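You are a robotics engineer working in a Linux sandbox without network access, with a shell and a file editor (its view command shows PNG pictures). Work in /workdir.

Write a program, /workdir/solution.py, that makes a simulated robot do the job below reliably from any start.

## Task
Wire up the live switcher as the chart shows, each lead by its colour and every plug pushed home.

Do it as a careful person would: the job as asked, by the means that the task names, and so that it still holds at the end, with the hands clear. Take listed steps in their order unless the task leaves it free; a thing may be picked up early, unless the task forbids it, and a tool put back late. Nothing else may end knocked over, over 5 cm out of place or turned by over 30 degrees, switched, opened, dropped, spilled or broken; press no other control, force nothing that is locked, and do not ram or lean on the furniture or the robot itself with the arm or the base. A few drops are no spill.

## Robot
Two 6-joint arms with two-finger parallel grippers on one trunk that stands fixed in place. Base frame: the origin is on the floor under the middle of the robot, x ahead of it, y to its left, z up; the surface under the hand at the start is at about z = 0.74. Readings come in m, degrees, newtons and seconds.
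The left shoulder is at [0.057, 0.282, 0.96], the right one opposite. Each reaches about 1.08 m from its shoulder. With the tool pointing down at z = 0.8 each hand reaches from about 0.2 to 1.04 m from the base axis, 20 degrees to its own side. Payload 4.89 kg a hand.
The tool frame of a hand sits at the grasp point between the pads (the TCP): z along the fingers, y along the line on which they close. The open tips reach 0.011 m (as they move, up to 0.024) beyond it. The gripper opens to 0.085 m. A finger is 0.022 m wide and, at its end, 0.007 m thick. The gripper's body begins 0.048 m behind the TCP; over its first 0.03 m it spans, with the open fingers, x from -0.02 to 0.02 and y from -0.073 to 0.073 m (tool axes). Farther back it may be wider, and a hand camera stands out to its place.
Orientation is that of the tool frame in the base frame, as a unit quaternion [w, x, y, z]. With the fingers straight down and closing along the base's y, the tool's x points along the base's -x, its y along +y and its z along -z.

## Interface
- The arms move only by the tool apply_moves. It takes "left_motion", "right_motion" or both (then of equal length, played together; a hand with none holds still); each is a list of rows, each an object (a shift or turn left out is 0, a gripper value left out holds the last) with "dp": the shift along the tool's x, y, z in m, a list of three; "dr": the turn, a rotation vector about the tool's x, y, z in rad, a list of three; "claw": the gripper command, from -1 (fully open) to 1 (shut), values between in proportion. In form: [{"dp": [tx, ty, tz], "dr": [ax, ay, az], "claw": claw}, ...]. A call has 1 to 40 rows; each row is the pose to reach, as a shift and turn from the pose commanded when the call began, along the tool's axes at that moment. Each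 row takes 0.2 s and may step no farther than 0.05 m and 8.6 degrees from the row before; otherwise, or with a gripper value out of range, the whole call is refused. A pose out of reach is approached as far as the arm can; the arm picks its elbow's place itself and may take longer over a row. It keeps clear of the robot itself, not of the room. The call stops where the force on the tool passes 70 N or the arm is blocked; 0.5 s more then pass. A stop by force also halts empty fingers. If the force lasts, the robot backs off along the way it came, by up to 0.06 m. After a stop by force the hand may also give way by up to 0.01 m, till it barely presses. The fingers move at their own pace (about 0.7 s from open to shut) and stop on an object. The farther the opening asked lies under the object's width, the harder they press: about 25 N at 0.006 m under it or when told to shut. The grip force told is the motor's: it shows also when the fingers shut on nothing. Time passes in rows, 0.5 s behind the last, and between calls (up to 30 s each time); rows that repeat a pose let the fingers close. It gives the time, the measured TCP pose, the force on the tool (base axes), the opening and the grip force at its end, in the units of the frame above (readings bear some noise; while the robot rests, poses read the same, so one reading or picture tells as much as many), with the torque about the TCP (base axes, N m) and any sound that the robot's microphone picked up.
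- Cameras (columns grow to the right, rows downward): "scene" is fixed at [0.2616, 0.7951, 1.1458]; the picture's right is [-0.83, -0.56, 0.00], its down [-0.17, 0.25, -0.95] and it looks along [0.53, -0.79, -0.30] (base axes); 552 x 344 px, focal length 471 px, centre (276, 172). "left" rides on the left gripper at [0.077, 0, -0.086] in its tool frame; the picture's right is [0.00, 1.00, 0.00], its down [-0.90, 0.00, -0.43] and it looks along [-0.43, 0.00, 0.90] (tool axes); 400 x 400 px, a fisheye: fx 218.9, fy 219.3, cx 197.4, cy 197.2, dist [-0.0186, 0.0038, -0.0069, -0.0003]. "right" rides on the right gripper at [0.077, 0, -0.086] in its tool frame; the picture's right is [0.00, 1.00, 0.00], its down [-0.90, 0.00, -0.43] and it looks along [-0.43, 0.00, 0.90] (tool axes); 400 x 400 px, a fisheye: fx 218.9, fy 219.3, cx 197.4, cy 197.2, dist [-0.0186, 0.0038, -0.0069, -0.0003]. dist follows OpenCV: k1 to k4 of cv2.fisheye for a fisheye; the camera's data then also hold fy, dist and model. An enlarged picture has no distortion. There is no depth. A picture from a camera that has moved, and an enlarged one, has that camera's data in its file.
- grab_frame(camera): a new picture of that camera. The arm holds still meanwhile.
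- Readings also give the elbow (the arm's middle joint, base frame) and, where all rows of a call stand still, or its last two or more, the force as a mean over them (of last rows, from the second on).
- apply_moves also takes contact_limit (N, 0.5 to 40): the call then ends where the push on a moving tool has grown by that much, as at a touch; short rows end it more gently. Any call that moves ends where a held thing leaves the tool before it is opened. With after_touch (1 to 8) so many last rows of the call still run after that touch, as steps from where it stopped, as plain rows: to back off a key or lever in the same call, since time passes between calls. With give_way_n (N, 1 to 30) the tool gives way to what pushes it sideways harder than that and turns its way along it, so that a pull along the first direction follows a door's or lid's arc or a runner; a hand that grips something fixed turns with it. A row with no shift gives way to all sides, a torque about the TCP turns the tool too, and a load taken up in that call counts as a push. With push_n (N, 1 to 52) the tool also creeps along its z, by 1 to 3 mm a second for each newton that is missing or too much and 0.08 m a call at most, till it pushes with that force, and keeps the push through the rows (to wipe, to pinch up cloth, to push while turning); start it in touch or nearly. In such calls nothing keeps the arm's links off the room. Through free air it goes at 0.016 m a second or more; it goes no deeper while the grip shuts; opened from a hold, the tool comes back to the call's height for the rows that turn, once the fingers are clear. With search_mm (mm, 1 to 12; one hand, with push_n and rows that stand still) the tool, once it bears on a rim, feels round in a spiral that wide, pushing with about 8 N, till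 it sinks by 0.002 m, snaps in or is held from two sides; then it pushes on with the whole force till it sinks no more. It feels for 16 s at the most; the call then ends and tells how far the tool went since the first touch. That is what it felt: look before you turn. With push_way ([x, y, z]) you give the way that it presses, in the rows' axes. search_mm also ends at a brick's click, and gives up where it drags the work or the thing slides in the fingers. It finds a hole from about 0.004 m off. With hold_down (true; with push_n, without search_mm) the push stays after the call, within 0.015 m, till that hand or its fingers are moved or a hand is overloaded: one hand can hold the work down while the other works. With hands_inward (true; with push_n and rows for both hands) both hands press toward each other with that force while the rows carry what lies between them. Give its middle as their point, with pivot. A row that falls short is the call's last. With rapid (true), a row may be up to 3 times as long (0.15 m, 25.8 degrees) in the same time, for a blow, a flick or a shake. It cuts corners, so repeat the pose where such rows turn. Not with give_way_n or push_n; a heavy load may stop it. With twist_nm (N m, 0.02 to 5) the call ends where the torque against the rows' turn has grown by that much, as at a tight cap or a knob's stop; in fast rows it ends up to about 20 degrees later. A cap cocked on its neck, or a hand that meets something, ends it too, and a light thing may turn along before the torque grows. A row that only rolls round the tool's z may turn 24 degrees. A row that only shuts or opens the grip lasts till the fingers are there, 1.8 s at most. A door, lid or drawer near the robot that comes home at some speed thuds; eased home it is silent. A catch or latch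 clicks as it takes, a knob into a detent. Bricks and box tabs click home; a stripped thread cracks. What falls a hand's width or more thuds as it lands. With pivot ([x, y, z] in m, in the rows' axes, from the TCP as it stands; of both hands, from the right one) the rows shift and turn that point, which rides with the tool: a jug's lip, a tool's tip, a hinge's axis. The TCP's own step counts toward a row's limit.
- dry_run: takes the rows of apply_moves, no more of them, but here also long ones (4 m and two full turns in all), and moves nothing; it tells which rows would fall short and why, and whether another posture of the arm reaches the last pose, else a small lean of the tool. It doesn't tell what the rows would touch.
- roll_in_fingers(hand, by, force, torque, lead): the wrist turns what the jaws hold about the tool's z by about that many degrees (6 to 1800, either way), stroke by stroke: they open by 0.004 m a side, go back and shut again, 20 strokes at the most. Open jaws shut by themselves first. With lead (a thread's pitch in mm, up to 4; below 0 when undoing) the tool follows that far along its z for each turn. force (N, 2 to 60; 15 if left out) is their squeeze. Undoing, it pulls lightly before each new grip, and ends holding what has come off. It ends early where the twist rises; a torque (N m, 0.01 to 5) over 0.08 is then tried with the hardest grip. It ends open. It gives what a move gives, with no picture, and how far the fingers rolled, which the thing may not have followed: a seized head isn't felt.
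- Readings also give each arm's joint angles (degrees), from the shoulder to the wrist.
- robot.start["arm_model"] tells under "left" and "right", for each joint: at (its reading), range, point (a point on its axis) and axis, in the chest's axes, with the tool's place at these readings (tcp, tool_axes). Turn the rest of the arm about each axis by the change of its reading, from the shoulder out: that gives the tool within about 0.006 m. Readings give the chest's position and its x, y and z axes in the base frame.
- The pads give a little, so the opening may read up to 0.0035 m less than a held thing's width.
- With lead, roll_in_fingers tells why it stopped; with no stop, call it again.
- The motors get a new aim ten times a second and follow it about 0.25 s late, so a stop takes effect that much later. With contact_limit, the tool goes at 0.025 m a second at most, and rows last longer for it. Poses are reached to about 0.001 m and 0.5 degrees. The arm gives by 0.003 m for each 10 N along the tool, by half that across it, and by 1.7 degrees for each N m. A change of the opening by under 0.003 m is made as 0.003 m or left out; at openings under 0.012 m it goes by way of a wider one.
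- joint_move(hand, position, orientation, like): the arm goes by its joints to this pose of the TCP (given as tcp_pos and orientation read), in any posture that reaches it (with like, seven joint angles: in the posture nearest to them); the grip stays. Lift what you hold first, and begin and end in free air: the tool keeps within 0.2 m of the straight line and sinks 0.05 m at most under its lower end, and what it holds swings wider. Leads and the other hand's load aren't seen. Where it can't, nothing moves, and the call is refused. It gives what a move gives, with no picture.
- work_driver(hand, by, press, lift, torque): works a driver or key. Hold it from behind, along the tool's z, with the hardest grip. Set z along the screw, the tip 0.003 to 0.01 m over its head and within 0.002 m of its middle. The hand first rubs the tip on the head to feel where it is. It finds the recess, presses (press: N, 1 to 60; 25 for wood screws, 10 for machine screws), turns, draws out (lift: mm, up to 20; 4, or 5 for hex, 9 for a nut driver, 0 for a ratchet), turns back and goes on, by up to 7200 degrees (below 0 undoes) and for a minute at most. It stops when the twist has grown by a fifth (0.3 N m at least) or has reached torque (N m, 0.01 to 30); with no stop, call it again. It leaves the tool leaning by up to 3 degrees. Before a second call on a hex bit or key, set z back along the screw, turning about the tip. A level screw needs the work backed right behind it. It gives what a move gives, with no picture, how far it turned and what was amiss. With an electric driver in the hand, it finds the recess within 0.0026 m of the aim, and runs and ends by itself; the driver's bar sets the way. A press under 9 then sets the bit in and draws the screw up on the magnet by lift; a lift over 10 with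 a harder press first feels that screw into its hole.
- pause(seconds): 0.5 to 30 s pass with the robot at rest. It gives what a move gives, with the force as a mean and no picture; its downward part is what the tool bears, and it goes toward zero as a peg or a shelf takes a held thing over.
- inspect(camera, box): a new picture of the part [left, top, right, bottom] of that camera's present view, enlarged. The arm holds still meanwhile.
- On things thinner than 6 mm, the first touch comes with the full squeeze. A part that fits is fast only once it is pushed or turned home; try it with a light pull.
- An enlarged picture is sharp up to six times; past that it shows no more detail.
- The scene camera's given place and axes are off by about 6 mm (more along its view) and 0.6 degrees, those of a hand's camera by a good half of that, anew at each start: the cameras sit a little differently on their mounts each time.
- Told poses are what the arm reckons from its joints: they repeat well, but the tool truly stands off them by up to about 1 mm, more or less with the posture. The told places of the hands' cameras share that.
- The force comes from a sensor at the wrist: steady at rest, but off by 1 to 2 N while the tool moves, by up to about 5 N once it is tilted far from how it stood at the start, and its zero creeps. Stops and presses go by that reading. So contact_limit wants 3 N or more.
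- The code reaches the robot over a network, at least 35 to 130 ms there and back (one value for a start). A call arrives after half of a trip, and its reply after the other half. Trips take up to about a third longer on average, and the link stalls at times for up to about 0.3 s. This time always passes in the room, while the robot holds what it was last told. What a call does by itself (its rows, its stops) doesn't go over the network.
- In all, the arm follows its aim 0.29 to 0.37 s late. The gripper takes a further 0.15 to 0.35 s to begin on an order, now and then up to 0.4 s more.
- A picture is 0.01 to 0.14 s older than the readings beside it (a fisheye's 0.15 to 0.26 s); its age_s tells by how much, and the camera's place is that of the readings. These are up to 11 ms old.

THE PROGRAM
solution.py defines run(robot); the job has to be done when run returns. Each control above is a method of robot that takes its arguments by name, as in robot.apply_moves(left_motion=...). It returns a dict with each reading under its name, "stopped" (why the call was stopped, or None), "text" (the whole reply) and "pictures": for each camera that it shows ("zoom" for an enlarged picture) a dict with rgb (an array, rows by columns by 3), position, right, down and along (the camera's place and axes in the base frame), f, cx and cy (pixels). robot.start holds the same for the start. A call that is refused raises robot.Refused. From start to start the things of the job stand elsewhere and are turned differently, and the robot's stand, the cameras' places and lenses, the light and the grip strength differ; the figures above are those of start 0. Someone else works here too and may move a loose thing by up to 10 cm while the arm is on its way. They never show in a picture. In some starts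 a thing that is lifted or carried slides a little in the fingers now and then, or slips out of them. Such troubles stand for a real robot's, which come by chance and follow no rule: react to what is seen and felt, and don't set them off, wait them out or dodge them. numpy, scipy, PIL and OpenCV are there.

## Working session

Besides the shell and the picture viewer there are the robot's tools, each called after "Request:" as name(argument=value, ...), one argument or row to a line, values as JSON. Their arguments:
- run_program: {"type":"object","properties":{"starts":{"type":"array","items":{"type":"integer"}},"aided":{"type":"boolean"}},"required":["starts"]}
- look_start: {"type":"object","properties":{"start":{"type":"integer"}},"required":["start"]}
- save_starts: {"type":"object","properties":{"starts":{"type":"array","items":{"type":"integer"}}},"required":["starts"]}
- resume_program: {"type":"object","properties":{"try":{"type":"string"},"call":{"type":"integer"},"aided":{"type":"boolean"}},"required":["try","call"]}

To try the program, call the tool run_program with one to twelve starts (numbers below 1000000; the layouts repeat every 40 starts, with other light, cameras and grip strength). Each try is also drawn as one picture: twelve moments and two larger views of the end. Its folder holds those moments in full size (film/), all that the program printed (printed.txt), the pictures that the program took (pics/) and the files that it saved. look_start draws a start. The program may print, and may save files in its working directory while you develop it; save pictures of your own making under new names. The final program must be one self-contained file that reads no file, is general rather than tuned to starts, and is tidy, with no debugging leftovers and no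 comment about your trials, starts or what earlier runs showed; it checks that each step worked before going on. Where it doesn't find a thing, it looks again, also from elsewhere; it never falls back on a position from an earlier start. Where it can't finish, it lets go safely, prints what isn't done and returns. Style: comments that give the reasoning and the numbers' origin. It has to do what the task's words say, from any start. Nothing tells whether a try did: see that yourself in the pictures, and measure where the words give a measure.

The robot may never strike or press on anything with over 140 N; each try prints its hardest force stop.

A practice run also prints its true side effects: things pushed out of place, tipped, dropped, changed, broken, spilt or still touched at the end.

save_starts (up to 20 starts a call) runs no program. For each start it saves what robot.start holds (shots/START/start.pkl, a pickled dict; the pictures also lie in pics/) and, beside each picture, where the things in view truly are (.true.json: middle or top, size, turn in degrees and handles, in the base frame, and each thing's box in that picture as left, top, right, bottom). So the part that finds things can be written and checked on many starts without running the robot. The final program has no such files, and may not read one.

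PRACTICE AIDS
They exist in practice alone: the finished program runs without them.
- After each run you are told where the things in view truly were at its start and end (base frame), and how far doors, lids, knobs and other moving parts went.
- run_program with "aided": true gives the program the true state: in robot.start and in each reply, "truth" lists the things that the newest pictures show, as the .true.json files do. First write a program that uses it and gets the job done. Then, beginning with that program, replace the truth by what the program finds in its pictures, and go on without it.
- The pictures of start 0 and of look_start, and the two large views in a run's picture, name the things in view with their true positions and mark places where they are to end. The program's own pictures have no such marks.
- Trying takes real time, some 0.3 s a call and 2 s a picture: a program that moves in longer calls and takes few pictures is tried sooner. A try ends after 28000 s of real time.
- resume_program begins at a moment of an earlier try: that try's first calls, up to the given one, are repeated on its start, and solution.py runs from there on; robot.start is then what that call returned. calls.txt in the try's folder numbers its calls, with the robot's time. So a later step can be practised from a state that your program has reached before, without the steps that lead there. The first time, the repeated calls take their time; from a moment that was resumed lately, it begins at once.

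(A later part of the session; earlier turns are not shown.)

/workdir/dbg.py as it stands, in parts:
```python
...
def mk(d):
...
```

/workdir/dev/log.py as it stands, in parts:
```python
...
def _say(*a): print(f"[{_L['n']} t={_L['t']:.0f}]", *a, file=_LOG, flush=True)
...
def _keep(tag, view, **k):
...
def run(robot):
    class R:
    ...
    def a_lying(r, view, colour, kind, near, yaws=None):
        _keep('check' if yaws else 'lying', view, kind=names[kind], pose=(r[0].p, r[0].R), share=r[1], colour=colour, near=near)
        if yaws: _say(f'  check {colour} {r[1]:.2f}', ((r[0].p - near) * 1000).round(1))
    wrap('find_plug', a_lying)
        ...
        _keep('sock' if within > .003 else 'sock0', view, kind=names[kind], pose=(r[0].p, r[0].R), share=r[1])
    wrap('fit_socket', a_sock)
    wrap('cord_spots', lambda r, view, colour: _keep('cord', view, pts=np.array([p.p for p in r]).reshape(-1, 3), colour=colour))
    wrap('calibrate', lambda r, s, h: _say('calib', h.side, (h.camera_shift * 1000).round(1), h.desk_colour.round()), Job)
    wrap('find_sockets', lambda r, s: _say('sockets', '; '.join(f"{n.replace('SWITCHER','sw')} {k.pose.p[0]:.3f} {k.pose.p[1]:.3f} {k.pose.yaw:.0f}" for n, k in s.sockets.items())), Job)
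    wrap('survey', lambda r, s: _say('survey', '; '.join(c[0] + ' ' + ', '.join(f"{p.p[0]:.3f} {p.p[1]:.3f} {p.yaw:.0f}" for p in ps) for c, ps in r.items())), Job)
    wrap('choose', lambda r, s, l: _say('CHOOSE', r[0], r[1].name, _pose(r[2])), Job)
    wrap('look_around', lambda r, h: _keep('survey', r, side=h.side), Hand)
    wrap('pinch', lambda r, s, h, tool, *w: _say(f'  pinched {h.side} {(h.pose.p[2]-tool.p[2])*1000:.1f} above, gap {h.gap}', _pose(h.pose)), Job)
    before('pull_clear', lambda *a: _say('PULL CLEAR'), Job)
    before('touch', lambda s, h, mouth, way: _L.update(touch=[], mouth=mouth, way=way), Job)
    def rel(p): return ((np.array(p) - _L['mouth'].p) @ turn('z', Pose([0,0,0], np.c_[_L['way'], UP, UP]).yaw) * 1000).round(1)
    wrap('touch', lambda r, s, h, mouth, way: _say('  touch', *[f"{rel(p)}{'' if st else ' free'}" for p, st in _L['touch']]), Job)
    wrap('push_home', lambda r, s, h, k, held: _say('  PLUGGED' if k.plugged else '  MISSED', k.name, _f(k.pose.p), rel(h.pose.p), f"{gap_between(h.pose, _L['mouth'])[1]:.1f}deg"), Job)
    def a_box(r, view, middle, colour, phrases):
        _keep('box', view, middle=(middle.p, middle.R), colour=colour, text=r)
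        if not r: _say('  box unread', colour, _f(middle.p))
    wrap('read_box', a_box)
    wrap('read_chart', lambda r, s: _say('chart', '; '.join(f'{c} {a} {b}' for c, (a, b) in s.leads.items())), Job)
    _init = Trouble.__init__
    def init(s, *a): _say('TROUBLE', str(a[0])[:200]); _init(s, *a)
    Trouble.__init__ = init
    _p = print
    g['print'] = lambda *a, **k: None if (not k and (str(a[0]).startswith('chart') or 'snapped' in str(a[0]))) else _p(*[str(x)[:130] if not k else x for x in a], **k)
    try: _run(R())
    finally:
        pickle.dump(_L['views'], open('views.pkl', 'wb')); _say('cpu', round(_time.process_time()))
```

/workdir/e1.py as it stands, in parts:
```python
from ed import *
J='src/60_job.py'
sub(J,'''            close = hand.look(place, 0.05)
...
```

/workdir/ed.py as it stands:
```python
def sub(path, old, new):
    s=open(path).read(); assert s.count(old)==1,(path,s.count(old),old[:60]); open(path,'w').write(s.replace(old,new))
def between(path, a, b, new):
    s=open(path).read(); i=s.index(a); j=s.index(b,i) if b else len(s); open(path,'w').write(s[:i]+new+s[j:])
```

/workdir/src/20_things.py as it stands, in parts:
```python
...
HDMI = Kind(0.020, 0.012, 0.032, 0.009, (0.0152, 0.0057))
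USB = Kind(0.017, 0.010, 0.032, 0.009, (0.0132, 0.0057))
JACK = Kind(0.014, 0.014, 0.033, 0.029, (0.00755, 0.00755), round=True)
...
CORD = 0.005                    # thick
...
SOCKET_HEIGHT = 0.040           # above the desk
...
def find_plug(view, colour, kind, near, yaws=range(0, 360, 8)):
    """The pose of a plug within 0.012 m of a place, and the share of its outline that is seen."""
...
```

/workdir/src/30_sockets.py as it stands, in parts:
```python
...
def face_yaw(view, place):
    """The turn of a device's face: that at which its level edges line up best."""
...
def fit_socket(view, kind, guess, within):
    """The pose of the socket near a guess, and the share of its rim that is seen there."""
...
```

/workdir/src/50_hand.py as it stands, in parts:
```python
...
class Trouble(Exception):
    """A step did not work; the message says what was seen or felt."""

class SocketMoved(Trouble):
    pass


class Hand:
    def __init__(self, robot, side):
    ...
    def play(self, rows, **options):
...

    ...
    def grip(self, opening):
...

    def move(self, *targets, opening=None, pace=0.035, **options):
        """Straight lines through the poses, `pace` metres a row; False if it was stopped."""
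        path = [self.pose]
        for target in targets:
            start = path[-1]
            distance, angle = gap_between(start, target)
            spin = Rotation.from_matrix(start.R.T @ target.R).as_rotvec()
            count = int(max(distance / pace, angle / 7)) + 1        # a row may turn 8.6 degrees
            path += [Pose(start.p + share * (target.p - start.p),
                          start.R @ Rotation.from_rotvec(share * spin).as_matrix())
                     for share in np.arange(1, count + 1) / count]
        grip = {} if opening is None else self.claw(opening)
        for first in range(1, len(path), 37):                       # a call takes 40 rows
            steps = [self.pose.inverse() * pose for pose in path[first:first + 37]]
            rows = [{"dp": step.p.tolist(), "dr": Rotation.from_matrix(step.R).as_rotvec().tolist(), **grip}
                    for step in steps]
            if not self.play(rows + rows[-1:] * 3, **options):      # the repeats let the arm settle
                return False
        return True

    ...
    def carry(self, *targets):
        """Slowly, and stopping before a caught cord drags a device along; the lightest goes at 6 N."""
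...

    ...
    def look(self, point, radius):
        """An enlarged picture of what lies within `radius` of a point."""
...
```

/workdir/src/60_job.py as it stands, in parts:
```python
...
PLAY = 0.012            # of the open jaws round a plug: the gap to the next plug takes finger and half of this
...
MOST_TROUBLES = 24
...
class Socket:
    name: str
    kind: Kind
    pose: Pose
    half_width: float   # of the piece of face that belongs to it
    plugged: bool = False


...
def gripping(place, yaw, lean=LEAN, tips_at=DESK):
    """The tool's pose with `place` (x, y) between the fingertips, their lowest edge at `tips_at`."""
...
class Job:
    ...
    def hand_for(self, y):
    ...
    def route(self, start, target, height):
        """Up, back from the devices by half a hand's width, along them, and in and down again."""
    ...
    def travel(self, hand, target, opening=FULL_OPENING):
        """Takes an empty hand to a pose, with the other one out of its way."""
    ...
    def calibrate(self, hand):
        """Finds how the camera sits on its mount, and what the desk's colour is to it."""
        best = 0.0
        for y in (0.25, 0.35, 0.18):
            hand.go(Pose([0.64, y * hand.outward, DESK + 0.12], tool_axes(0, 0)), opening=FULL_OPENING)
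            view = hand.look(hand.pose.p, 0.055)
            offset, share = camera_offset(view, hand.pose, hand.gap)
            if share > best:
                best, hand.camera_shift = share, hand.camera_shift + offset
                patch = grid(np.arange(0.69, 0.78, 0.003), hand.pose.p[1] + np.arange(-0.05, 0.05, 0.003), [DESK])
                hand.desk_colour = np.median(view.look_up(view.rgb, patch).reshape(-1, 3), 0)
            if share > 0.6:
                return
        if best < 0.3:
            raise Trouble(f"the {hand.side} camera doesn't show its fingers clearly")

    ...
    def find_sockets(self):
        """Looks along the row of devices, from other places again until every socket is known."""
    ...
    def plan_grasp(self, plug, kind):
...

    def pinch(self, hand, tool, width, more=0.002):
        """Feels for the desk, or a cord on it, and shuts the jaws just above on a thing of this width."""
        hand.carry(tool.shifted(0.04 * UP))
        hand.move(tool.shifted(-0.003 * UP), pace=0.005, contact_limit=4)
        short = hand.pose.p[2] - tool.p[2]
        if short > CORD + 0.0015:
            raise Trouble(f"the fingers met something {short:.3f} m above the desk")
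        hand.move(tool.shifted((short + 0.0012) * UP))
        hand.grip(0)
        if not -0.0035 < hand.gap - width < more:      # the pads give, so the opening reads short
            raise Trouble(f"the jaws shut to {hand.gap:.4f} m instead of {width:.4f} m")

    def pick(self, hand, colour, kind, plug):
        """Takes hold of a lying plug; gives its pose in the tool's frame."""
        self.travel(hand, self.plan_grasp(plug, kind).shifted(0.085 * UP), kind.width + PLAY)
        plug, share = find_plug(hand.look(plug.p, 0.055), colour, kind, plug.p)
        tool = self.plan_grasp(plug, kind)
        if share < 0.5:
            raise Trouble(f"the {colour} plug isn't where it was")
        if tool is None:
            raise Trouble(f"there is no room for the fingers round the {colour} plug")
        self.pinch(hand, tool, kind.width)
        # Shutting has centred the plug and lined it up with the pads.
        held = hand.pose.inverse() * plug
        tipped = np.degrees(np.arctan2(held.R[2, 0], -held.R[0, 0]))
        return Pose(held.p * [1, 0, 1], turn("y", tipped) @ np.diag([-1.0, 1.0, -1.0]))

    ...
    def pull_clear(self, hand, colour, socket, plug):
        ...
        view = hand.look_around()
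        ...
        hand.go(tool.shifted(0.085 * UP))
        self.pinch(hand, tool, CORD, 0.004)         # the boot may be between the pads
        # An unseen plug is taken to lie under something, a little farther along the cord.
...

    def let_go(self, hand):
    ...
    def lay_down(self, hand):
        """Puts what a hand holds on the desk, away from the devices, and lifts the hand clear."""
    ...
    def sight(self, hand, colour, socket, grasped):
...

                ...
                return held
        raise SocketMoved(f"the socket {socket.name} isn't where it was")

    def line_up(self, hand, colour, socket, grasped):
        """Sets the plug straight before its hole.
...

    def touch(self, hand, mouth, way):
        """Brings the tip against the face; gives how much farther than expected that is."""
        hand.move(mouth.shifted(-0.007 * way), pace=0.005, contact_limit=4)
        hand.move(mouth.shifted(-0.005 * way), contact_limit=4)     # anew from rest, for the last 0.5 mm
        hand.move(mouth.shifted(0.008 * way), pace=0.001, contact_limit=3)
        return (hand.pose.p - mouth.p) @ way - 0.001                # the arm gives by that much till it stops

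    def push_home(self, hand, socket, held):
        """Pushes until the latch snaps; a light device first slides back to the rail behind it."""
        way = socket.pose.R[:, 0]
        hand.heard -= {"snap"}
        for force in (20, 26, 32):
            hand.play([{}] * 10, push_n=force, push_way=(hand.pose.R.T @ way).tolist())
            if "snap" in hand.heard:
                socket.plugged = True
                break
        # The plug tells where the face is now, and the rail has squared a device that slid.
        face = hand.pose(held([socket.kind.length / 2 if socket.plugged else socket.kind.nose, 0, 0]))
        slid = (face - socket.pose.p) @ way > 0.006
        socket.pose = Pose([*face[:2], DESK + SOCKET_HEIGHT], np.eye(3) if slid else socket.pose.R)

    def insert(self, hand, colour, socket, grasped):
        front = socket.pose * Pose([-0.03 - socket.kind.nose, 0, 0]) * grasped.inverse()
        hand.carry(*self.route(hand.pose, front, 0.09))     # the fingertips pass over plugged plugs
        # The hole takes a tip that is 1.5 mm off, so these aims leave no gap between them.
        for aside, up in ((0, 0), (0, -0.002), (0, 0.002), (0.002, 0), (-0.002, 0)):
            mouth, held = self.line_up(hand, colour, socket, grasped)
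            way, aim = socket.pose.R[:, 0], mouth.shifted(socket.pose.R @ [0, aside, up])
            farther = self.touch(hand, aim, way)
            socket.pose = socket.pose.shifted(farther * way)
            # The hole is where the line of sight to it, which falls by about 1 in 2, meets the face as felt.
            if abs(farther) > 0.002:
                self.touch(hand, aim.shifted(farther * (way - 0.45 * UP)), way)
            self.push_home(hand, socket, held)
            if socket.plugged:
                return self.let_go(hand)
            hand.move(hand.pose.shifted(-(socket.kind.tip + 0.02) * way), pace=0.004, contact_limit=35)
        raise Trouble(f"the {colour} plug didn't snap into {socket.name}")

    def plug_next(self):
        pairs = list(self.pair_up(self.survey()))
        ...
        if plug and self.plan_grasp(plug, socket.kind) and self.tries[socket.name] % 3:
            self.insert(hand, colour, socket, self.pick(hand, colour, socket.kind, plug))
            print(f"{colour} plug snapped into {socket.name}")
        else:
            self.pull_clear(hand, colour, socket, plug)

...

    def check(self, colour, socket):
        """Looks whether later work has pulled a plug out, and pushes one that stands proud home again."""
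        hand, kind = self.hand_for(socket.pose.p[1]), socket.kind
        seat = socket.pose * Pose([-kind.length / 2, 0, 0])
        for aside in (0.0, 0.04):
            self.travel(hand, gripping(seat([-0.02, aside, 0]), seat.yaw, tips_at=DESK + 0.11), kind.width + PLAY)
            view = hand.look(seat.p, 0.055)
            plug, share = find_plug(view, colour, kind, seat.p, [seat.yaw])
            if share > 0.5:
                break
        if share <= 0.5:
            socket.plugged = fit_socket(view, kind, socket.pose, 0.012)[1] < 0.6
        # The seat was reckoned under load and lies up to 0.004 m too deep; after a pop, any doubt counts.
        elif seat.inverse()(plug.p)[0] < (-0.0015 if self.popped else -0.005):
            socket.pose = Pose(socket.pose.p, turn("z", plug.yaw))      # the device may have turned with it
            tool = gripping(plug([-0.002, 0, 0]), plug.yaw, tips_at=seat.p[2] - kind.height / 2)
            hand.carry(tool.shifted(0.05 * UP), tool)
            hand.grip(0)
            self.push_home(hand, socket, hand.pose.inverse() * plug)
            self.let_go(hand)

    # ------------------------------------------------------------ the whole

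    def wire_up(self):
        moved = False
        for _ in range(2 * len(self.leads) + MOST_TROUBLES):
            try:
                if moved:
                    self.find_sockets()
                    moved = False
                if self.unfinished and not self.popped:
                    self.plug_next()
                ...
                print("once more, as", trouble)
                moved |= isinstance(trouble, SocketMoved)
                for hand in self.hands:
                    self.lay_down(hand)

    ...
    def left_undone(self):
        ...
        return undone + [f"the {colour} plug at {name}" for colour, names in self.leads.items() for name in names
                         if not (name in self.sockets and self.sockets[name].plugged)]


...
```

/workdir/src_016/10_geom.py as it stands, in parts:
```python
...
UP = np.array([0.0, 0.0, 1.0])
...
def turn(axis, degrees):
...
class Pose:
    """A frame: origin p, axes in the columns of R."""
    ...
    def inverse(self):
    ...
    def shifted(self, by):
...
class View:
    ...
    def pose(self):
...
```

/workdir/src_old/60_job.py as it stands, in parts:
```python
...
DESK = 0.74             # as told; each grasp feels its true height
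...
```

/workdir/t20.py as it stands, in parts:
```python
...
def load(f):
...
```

View /workdir/v/a.png

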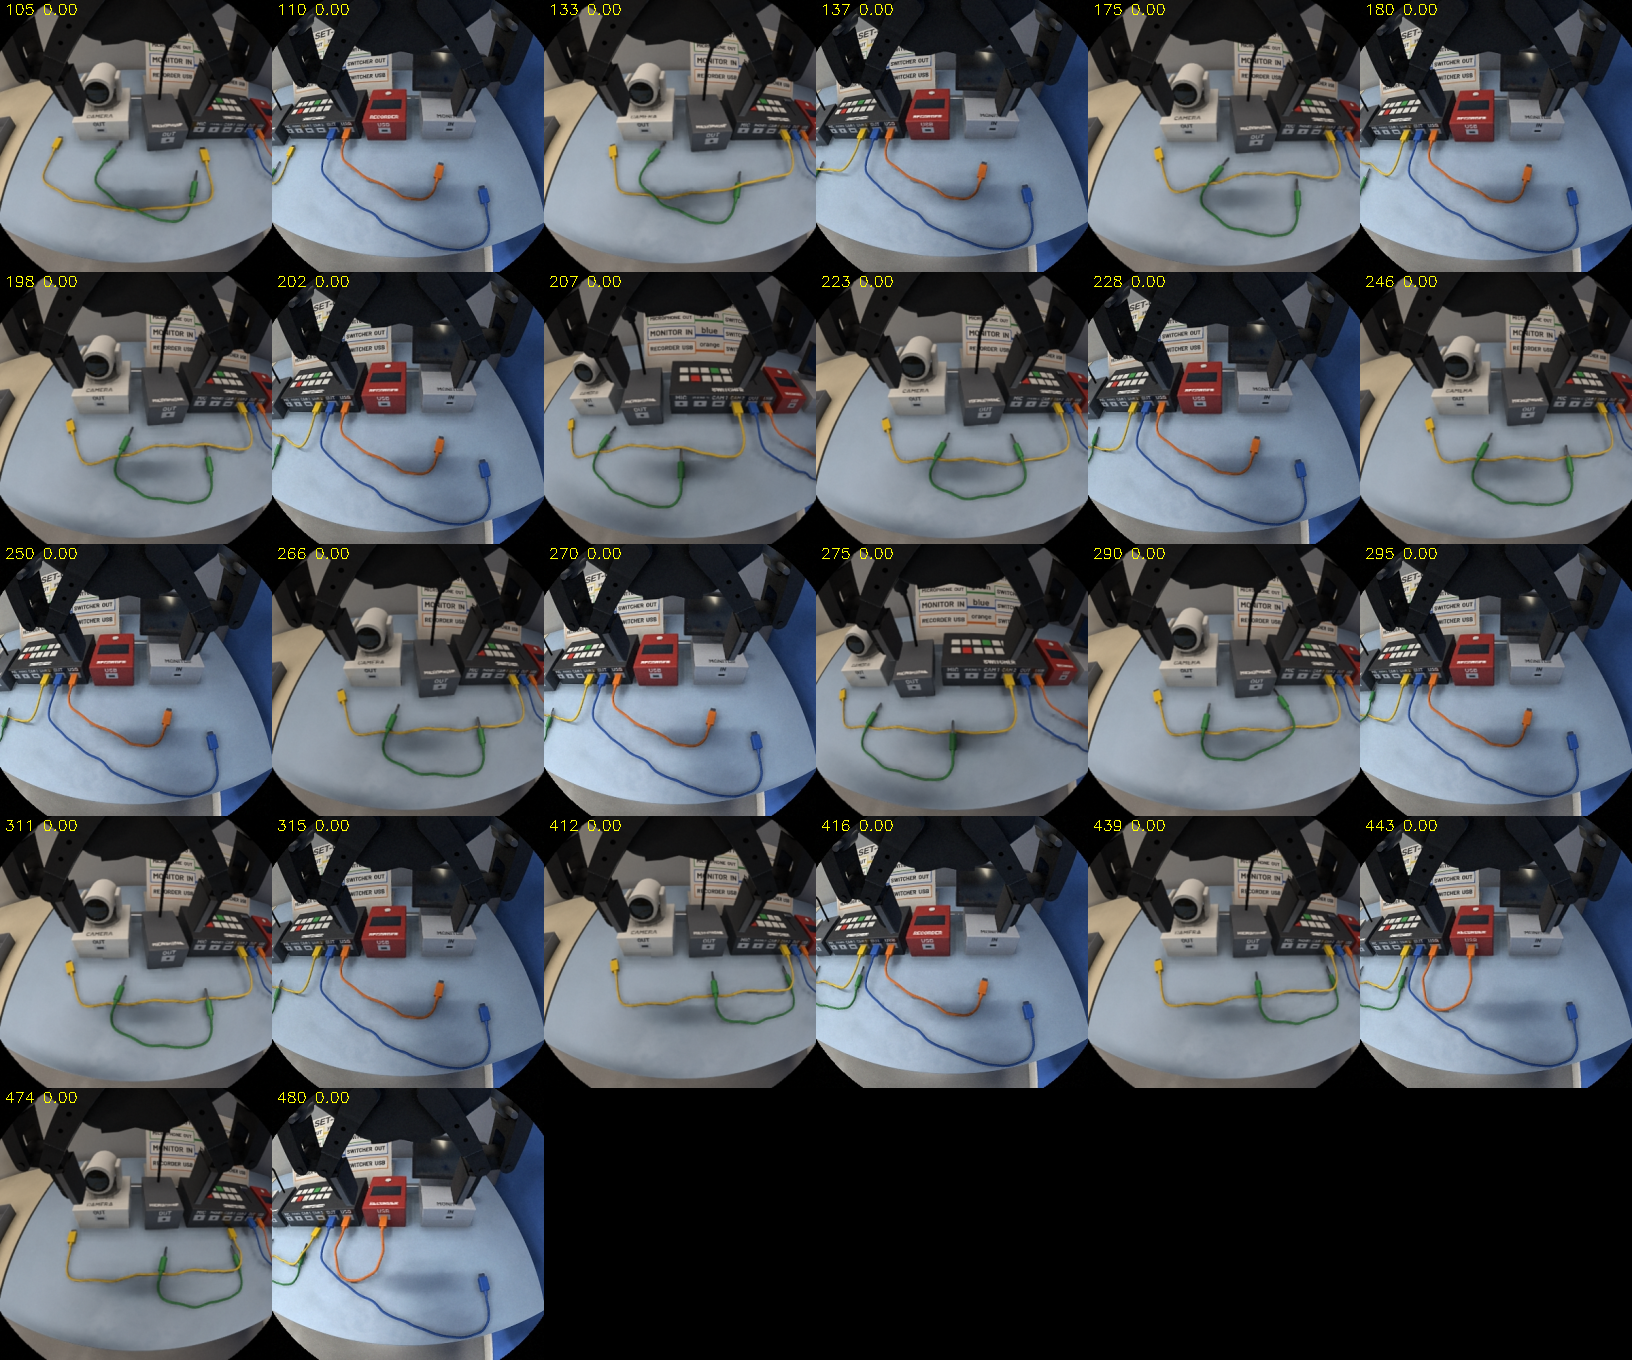

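```bash
cd /workdir && cp -r src src_022 && cat > e2.py <<'E'
from ed import *
J='src/60_job.py'; H='src/50_hand.py'
sub(H,'''class SocketMoved(Trouble):
    pass


''','')
sub(H,'''    def move(self, *targets''','''    def press(self, force, way):
        self.play([{}] * 10, push_n=force, push_way=(self.pose.R.T @ way).tolist())

    def move(self, *targets''')
sub(J,'''    plugged: bool = False
''','''    plugged: bool = False   # a plug sticks in it
    latched: bool = False   # and was heard to snap home
''')
sub(J,'raise SocketMoved(','raise Trouble(')
between(J,'    def touch(self','    def plug_next','''    def touch(self, hand, mouth, way):
        """Brings the tip against what is before it; gives how much farther than expected that is."""
        hand.move(mouth.shifted(-0.007 * way), pace=0.005, contact_limit=4)
        hand.move(mouth.shifted(-0.005 * way), contact_limit=4)     # anew from rest, for the last 0.5 mm
        hand.move(mouth.shifted(0.012 * way), pace=0.001, contact_limit=3)
        return (hand.pose.p - mouth.p) @ way - 0.0015               # the arm gives by that much till it stops

    def push_home(self, hand, socket, held):
        """Pushes until the latch snaps or nothing gives; a light device first slides back to the rail behind it."""
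        way, kind = socket.pose.R[:, 0], socket.kind
        hand.heard -= {"snap"}
        for force in (20, 26, 32, 32, 32, 32):      # push fits take 30 N at most
            before = hand.pose.p
            hand.press(force, way)
            if "snap" in hand.heard or (force > 30 and (hand.pose.p - before) @ way < 0.001):
                break
        plug = hand.pose * held
        if "snap" in hand.heard:
            socket.plugged = socket.latched = True
        else:       # a light pull tells whether the tip is in; a harder one would drag the device along
            hand.press(1, way)
            socket.plugged = not hand.move(hand.pose.shifted(-0.01 * way), pace=0.001, contact_limit=5)
            socket.latched &= socket.plugged
        # The plug tells where the face is now, and the rail has squared a device that slid.
        face = plug([kind.length / 2 if socket.plugged else kind.nose, 0, 0])
        slid = (face - socket.pose.p) @ way > 0.006
        socket.pose = Pose([*face[:2], DESK + SOCKET_HEIGHT], np.eye(3) if slid else socket.pose.R)

    def insert(self, hand, colour, socket, grasped):
        front = socket.pose * Pose([-0.03 - socket.kind.nose, 0, 0]) * grasped.inverse()
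        hand.carry(*self.route(hand.pose, front, 0.09))     # the fingertips pass over plugged plugs
        # The hole takes a tip that is 1.5 mm off, so these aims leave no gap between them.
        for aside, up in ((0, 0), (0, -0.002), (0, 0.002), (0.002, 0), (-0.002, 0)):
            mouth, held = self.line_up(hand, colour, socket, grasped)
            way, across, _ = socket.pose.R.T
            # The face is felt beside the hole, where the tip can't slip in. The hole is where the line
            # of sight to it, which falls by about 1 in 2, meets that face.
            farther = self.touch(hand, mouth.shifted(0.005 * across), way)
            socket.pose = socket.pose.shifted(farther * way)
            self.touch(hand, mouth.shifted(farther * way + aside * across + (up - 0.45 * farther) * UP), way)
            self.push_home(hand, socket, held)
            if socket.plugged:
                self.let_go(hand)
                if not socket.latched:      # it has slid in the fingers, so it needs a new grip
                    self.check(colour, socket)
                return
            hand.carry(hand.pose.shifted(-(socket.kind.tip + 0.01) * way))
        raise Trouble(f"the {colour} plug didn't go into {socket.name}")

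''')
sub(J,'''            self.insert(hand, colour, socket, self.pick(hand, colour, socket.kind, plug))
            print(f"{colour} plug snapped into {socket.name}")
''','''            self.insert(hand, colour, socket, self.pick(hand, colour, socket, plug))
''')
between(J,'    def pinch(self','        # Shutting has centred','''    def pinch(self, hand, tool, width, highest, more=0.002):
        """Feels for the desk, and shuts the jaws just above it on a thing of this width."""
        hand.carry(tool.shifted(0.04 * UP))
        hand.move(tool.shifted(-0.003 * UP), pace=0.005, contact_limit=4)
        short = hand.pose.p[2] - tool.p[2]
        if short > highest:
            raise Trouble(f"the fingers met something {short:.3f} m above the desk")
        hand.move(tool.shifted((short + 0.0012) * UP))
        hand.grip(0)
        if not -0.0035 < hand.gap - width < more:      # the pads give, so the opening reads short
            raise Trouble(f"the jaws shut to {hand.gap:.4f} m instead of {width:.4f} m")

    def pick(self, hand, colour, socket, plug):
        """Takes hold of a lying plug; gives its pose in the tool's frame."""
        kind = socket.kind
        self.travel(hand, self.plan_grasp(plug, kind).shifted(0.085 * UP), kind.width + PLAY)
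        plug, share = find_plug(hand.look(plug.p, 0.055), colour, kind, plug.p)
        tool = self.plan_grasp(plug, kind)
        if share < 0.5:
            raise Trouble(f"the {colour} plug isn't where it was")
        if tool is None:
            raise Trouble(f"there is no room for the fingers round the {colour} plug")
        # Fingers that stand on a cord get only the plug's top, which is a last resort.
        self.pinch(hand, tool, kind.width, CORD + (0.0015 if self.tries[socket.name] > 3 else -0.0015))
''')
sub(J,'''        self.pinch(hand, tool, CORD, 0.004)         # the boot may be between the pads''','''        self.pinch(hand, tool, CORD, CORD, more=0.004)      # the boot may be between the pads''')
between(J,'    def check(self','    # ------------------------------------------------------------ the whole','''    def check(self, colour, socket):
        """Looks whether a plug is still in, and pushes it home again if it is unlatched, proud or askew."""
        hand, kind = self.hand_for(socket.pose.p[1]), socket.kind
        seat = socket.pose * Pose([-kind.length / 2, 0, 0])
        for aside in (0.0, 0.04):
            self.travel(hand, gripping(seat([-0.02, aside, 0]), seat.yaw, tips_at=DESK + 0.11), kind.width + PLAY)
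            view = hand.look(seat.p, 0.055)
            plug, share = find_plug(view, colour, kind, seat.p, seat.yaw + np.array([-10, 0, 10]))
            if share > 0.55:
                break
        else:
            if not socket.latched or fit_socket(view, kind, socket.pose, 0.012)[1] > 0.6:
                socket.plugged = socket.latched = False
            return
        yaw = face_yaw(view, socket.pose.p)
        # The seat was reckoned under load and lies up to 0.004 m too deep; after a pop, any doubt counts.
        proud = seat.inverse()(plug.p)[0] < (-0.0015 if self.popped else -0.005)
        if proud or abs(plug.yaw - yaw) > 7 or not socket.latched:
            # The jaws square the plug about its tip.
            plug = Pose(plug([kind.length / 2, 0, 0]), turn("z", yaw)) * Pose([-kind.length / 2, 0, 0])
            socket.pose = Pose(socket.pose.p, plug.R)
            tool = gripping(plug([-0.003, 0, 0]), yaw, tips_at=seat.p[2] - kind.height / 2)
            hand.carry(tool.shifted(0.05 * UP), tool)
            hand.grip(0)
            self.push_home(hand, socket, hand.pose.inverse() * plug)
            if socket.plugged:
                self.let_go(hand)
            else:
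                self.lay_down(hand)

''')
sub(J,'''        moved = False
        for _ in range(2 * len(self.leads) + MOST_TROUBLES):
            try:
                if moved:
                    self.find_sockets()
                    moved = False
''','''        troubled = False
        for _ in range(2 * len(self.leads) + MOST_TROUBLES):
            try:
                if troubled:    # a device may have been moved
                    self.find_sockets()
                    troubled = False
''')
sub(J,'''                moved |= isinstance(trouble, SocketMoved)
''','''                troubled = True
''')
sub(J,'self.sockets[name].plugged)]','self.sockets[name].latched)]')
D='dev/log.py'
sub(D,"_keep('check' if yaws else 'lying'","_keep('check' if yaws is not None else 'lying'")
sub(D,"if yaws: _say(f'  check {colour} {r[1]:.2f}', ((r[0].p - near) * 1000).round(1))","if yaws is not None: _say(f'  check {colour} {r[1]:.2f}', ((r[0].p - near) * 1000).round(1), f'plug {r[0].yaw:.1f} face {face_yaw(view, near + [kind.length / 2, 0, 0]):.1f}')")
sub(D,"lambda r, s, h, tool, *w:","lambda r, s, h, tool, *w, **kw:")
sub(D,"'  PLUGGED' if k.plugged else '  MISSED'","'  PLUGGED' if k.latched else '  STUCK' if k.plugged else '  MISSED'")
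sub(D,"_p(*[str(x)[:130]","_p(*[str(x)[:70]")
E
python3 e2.py && python3 build.py dev/log.py && cat > t24.py <<'E'
from dbg import *
import pickle,sys
K={'HDMI':HDMI,'USB':USB,'JACK':JACK}
D=[]
for d in sorted(glob.glob('runs/02[12]_*')):
    V=pickle.load(open(d+'/views.pkl','rb'))
    o=[]
    for t,n,dd,k in V:
        if t=='check' and k['share']>.55:
            v=mk(dd); P=Pose(*k['pose']); y=face_yaw(v,k['near']+[.016,0,0]); o.append(f'{P.yaw:.0f}/{y:.0f}')
    print(d[5:],*o)
E
python3 t24.py
```

```text
021_start1 -0/-0 -0/-0 0/0 -0/0 1/-0 -2/-2 0/0 -0/-0
021_start10 0/-0 -1/-1 -0/0 0/-0 -4/-4 0/0 0/0
021_start14 0/0 0/0 1/0 -0/0 1/0 4/4 -1/-2 -0/0
021_start16 -0/-1 -1/-2 -2/-3 -1/-0 1/-0 0/0 -0/-1 -0/-0
021_start2 -0/-0 -0/0 -2/-2 -1/-0 0/-0 3/3 -0/-0 -0/0
021_start5 -0/0 1/0 1/1 -1/0 1/-1 1/0 -0/0 -1/0
022_start0 0/0 -0/-0 -2/-2 -0/0 0/-0 3/3 0/0 -0/0
022_start10 1/0 -0/-0 -0/-2 -2/0 0/-0 -3/-2 0/0 -0/0
022_start13 0/0 0/0 0/0 -1/-0 1/-0 0/-0 -4/-4 -0/0
022_start15 0/0 14/0 -0/0 -2/0 1/0 1/0 -3/-3 -0/0
022_start17 0/-0 1/2 0/-0 -0/0 1/0 6/6 -0/-0 -0/-0
022_start18 0/-0 -2/-2 1/0 -1/0 1/0 0/0 -0/0 -0/0
022_start19 -0/0 -0/-0 -1/-1 -1/0 1/0 7/6 -0/0 -1/0
022_start20 0/0 0/0 2/0 -1/0 0/-0 5/5 1/0 -0/0
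022_start21
022_start3 -0/0 0/0 0/0 -1/0 1/0 -0/0 -0/0 -0/0
022_start5 2/2 0/0 1/1 -2/1 2/0 -1/-1 -0/0 -1/0
022_start8 0/-0 0/0 0/0 1/0 1/1 0/0 -1/0 1/0 1/2 1/0 0/0
```

```bash
cd /workdir && python3 - <<'E'
from ed import *
J='src/60_job.py'
sub(J,'''            plug, share = find_plug(view, colour, kind, seat.p, seat.yaw + np.array([-10, 0, 10]))
''','''            plug, share = max((find_plug(view, colour, kind, seat([-out, 0, 0]), seat.yaw + np.array([-10, 0, 10]))
                               for out in ([0] if socket.latched else [0, 0.02])), key=lambda fit: fit[1])
''')
E
python3 build.py dev/log.py; cat build.py
```

```text
import sys,glob
# usage: build.py [devfile...]  -> solution.py
parts=[open(f).read() for f in sorted(glob.glob('src/*.py'))]+[open(f).read() for f in sys.argv[1:]]
open('solution.py','w').write(''.join(parts))
compile(open('solution.py').read(),'solution.py','exec')
```

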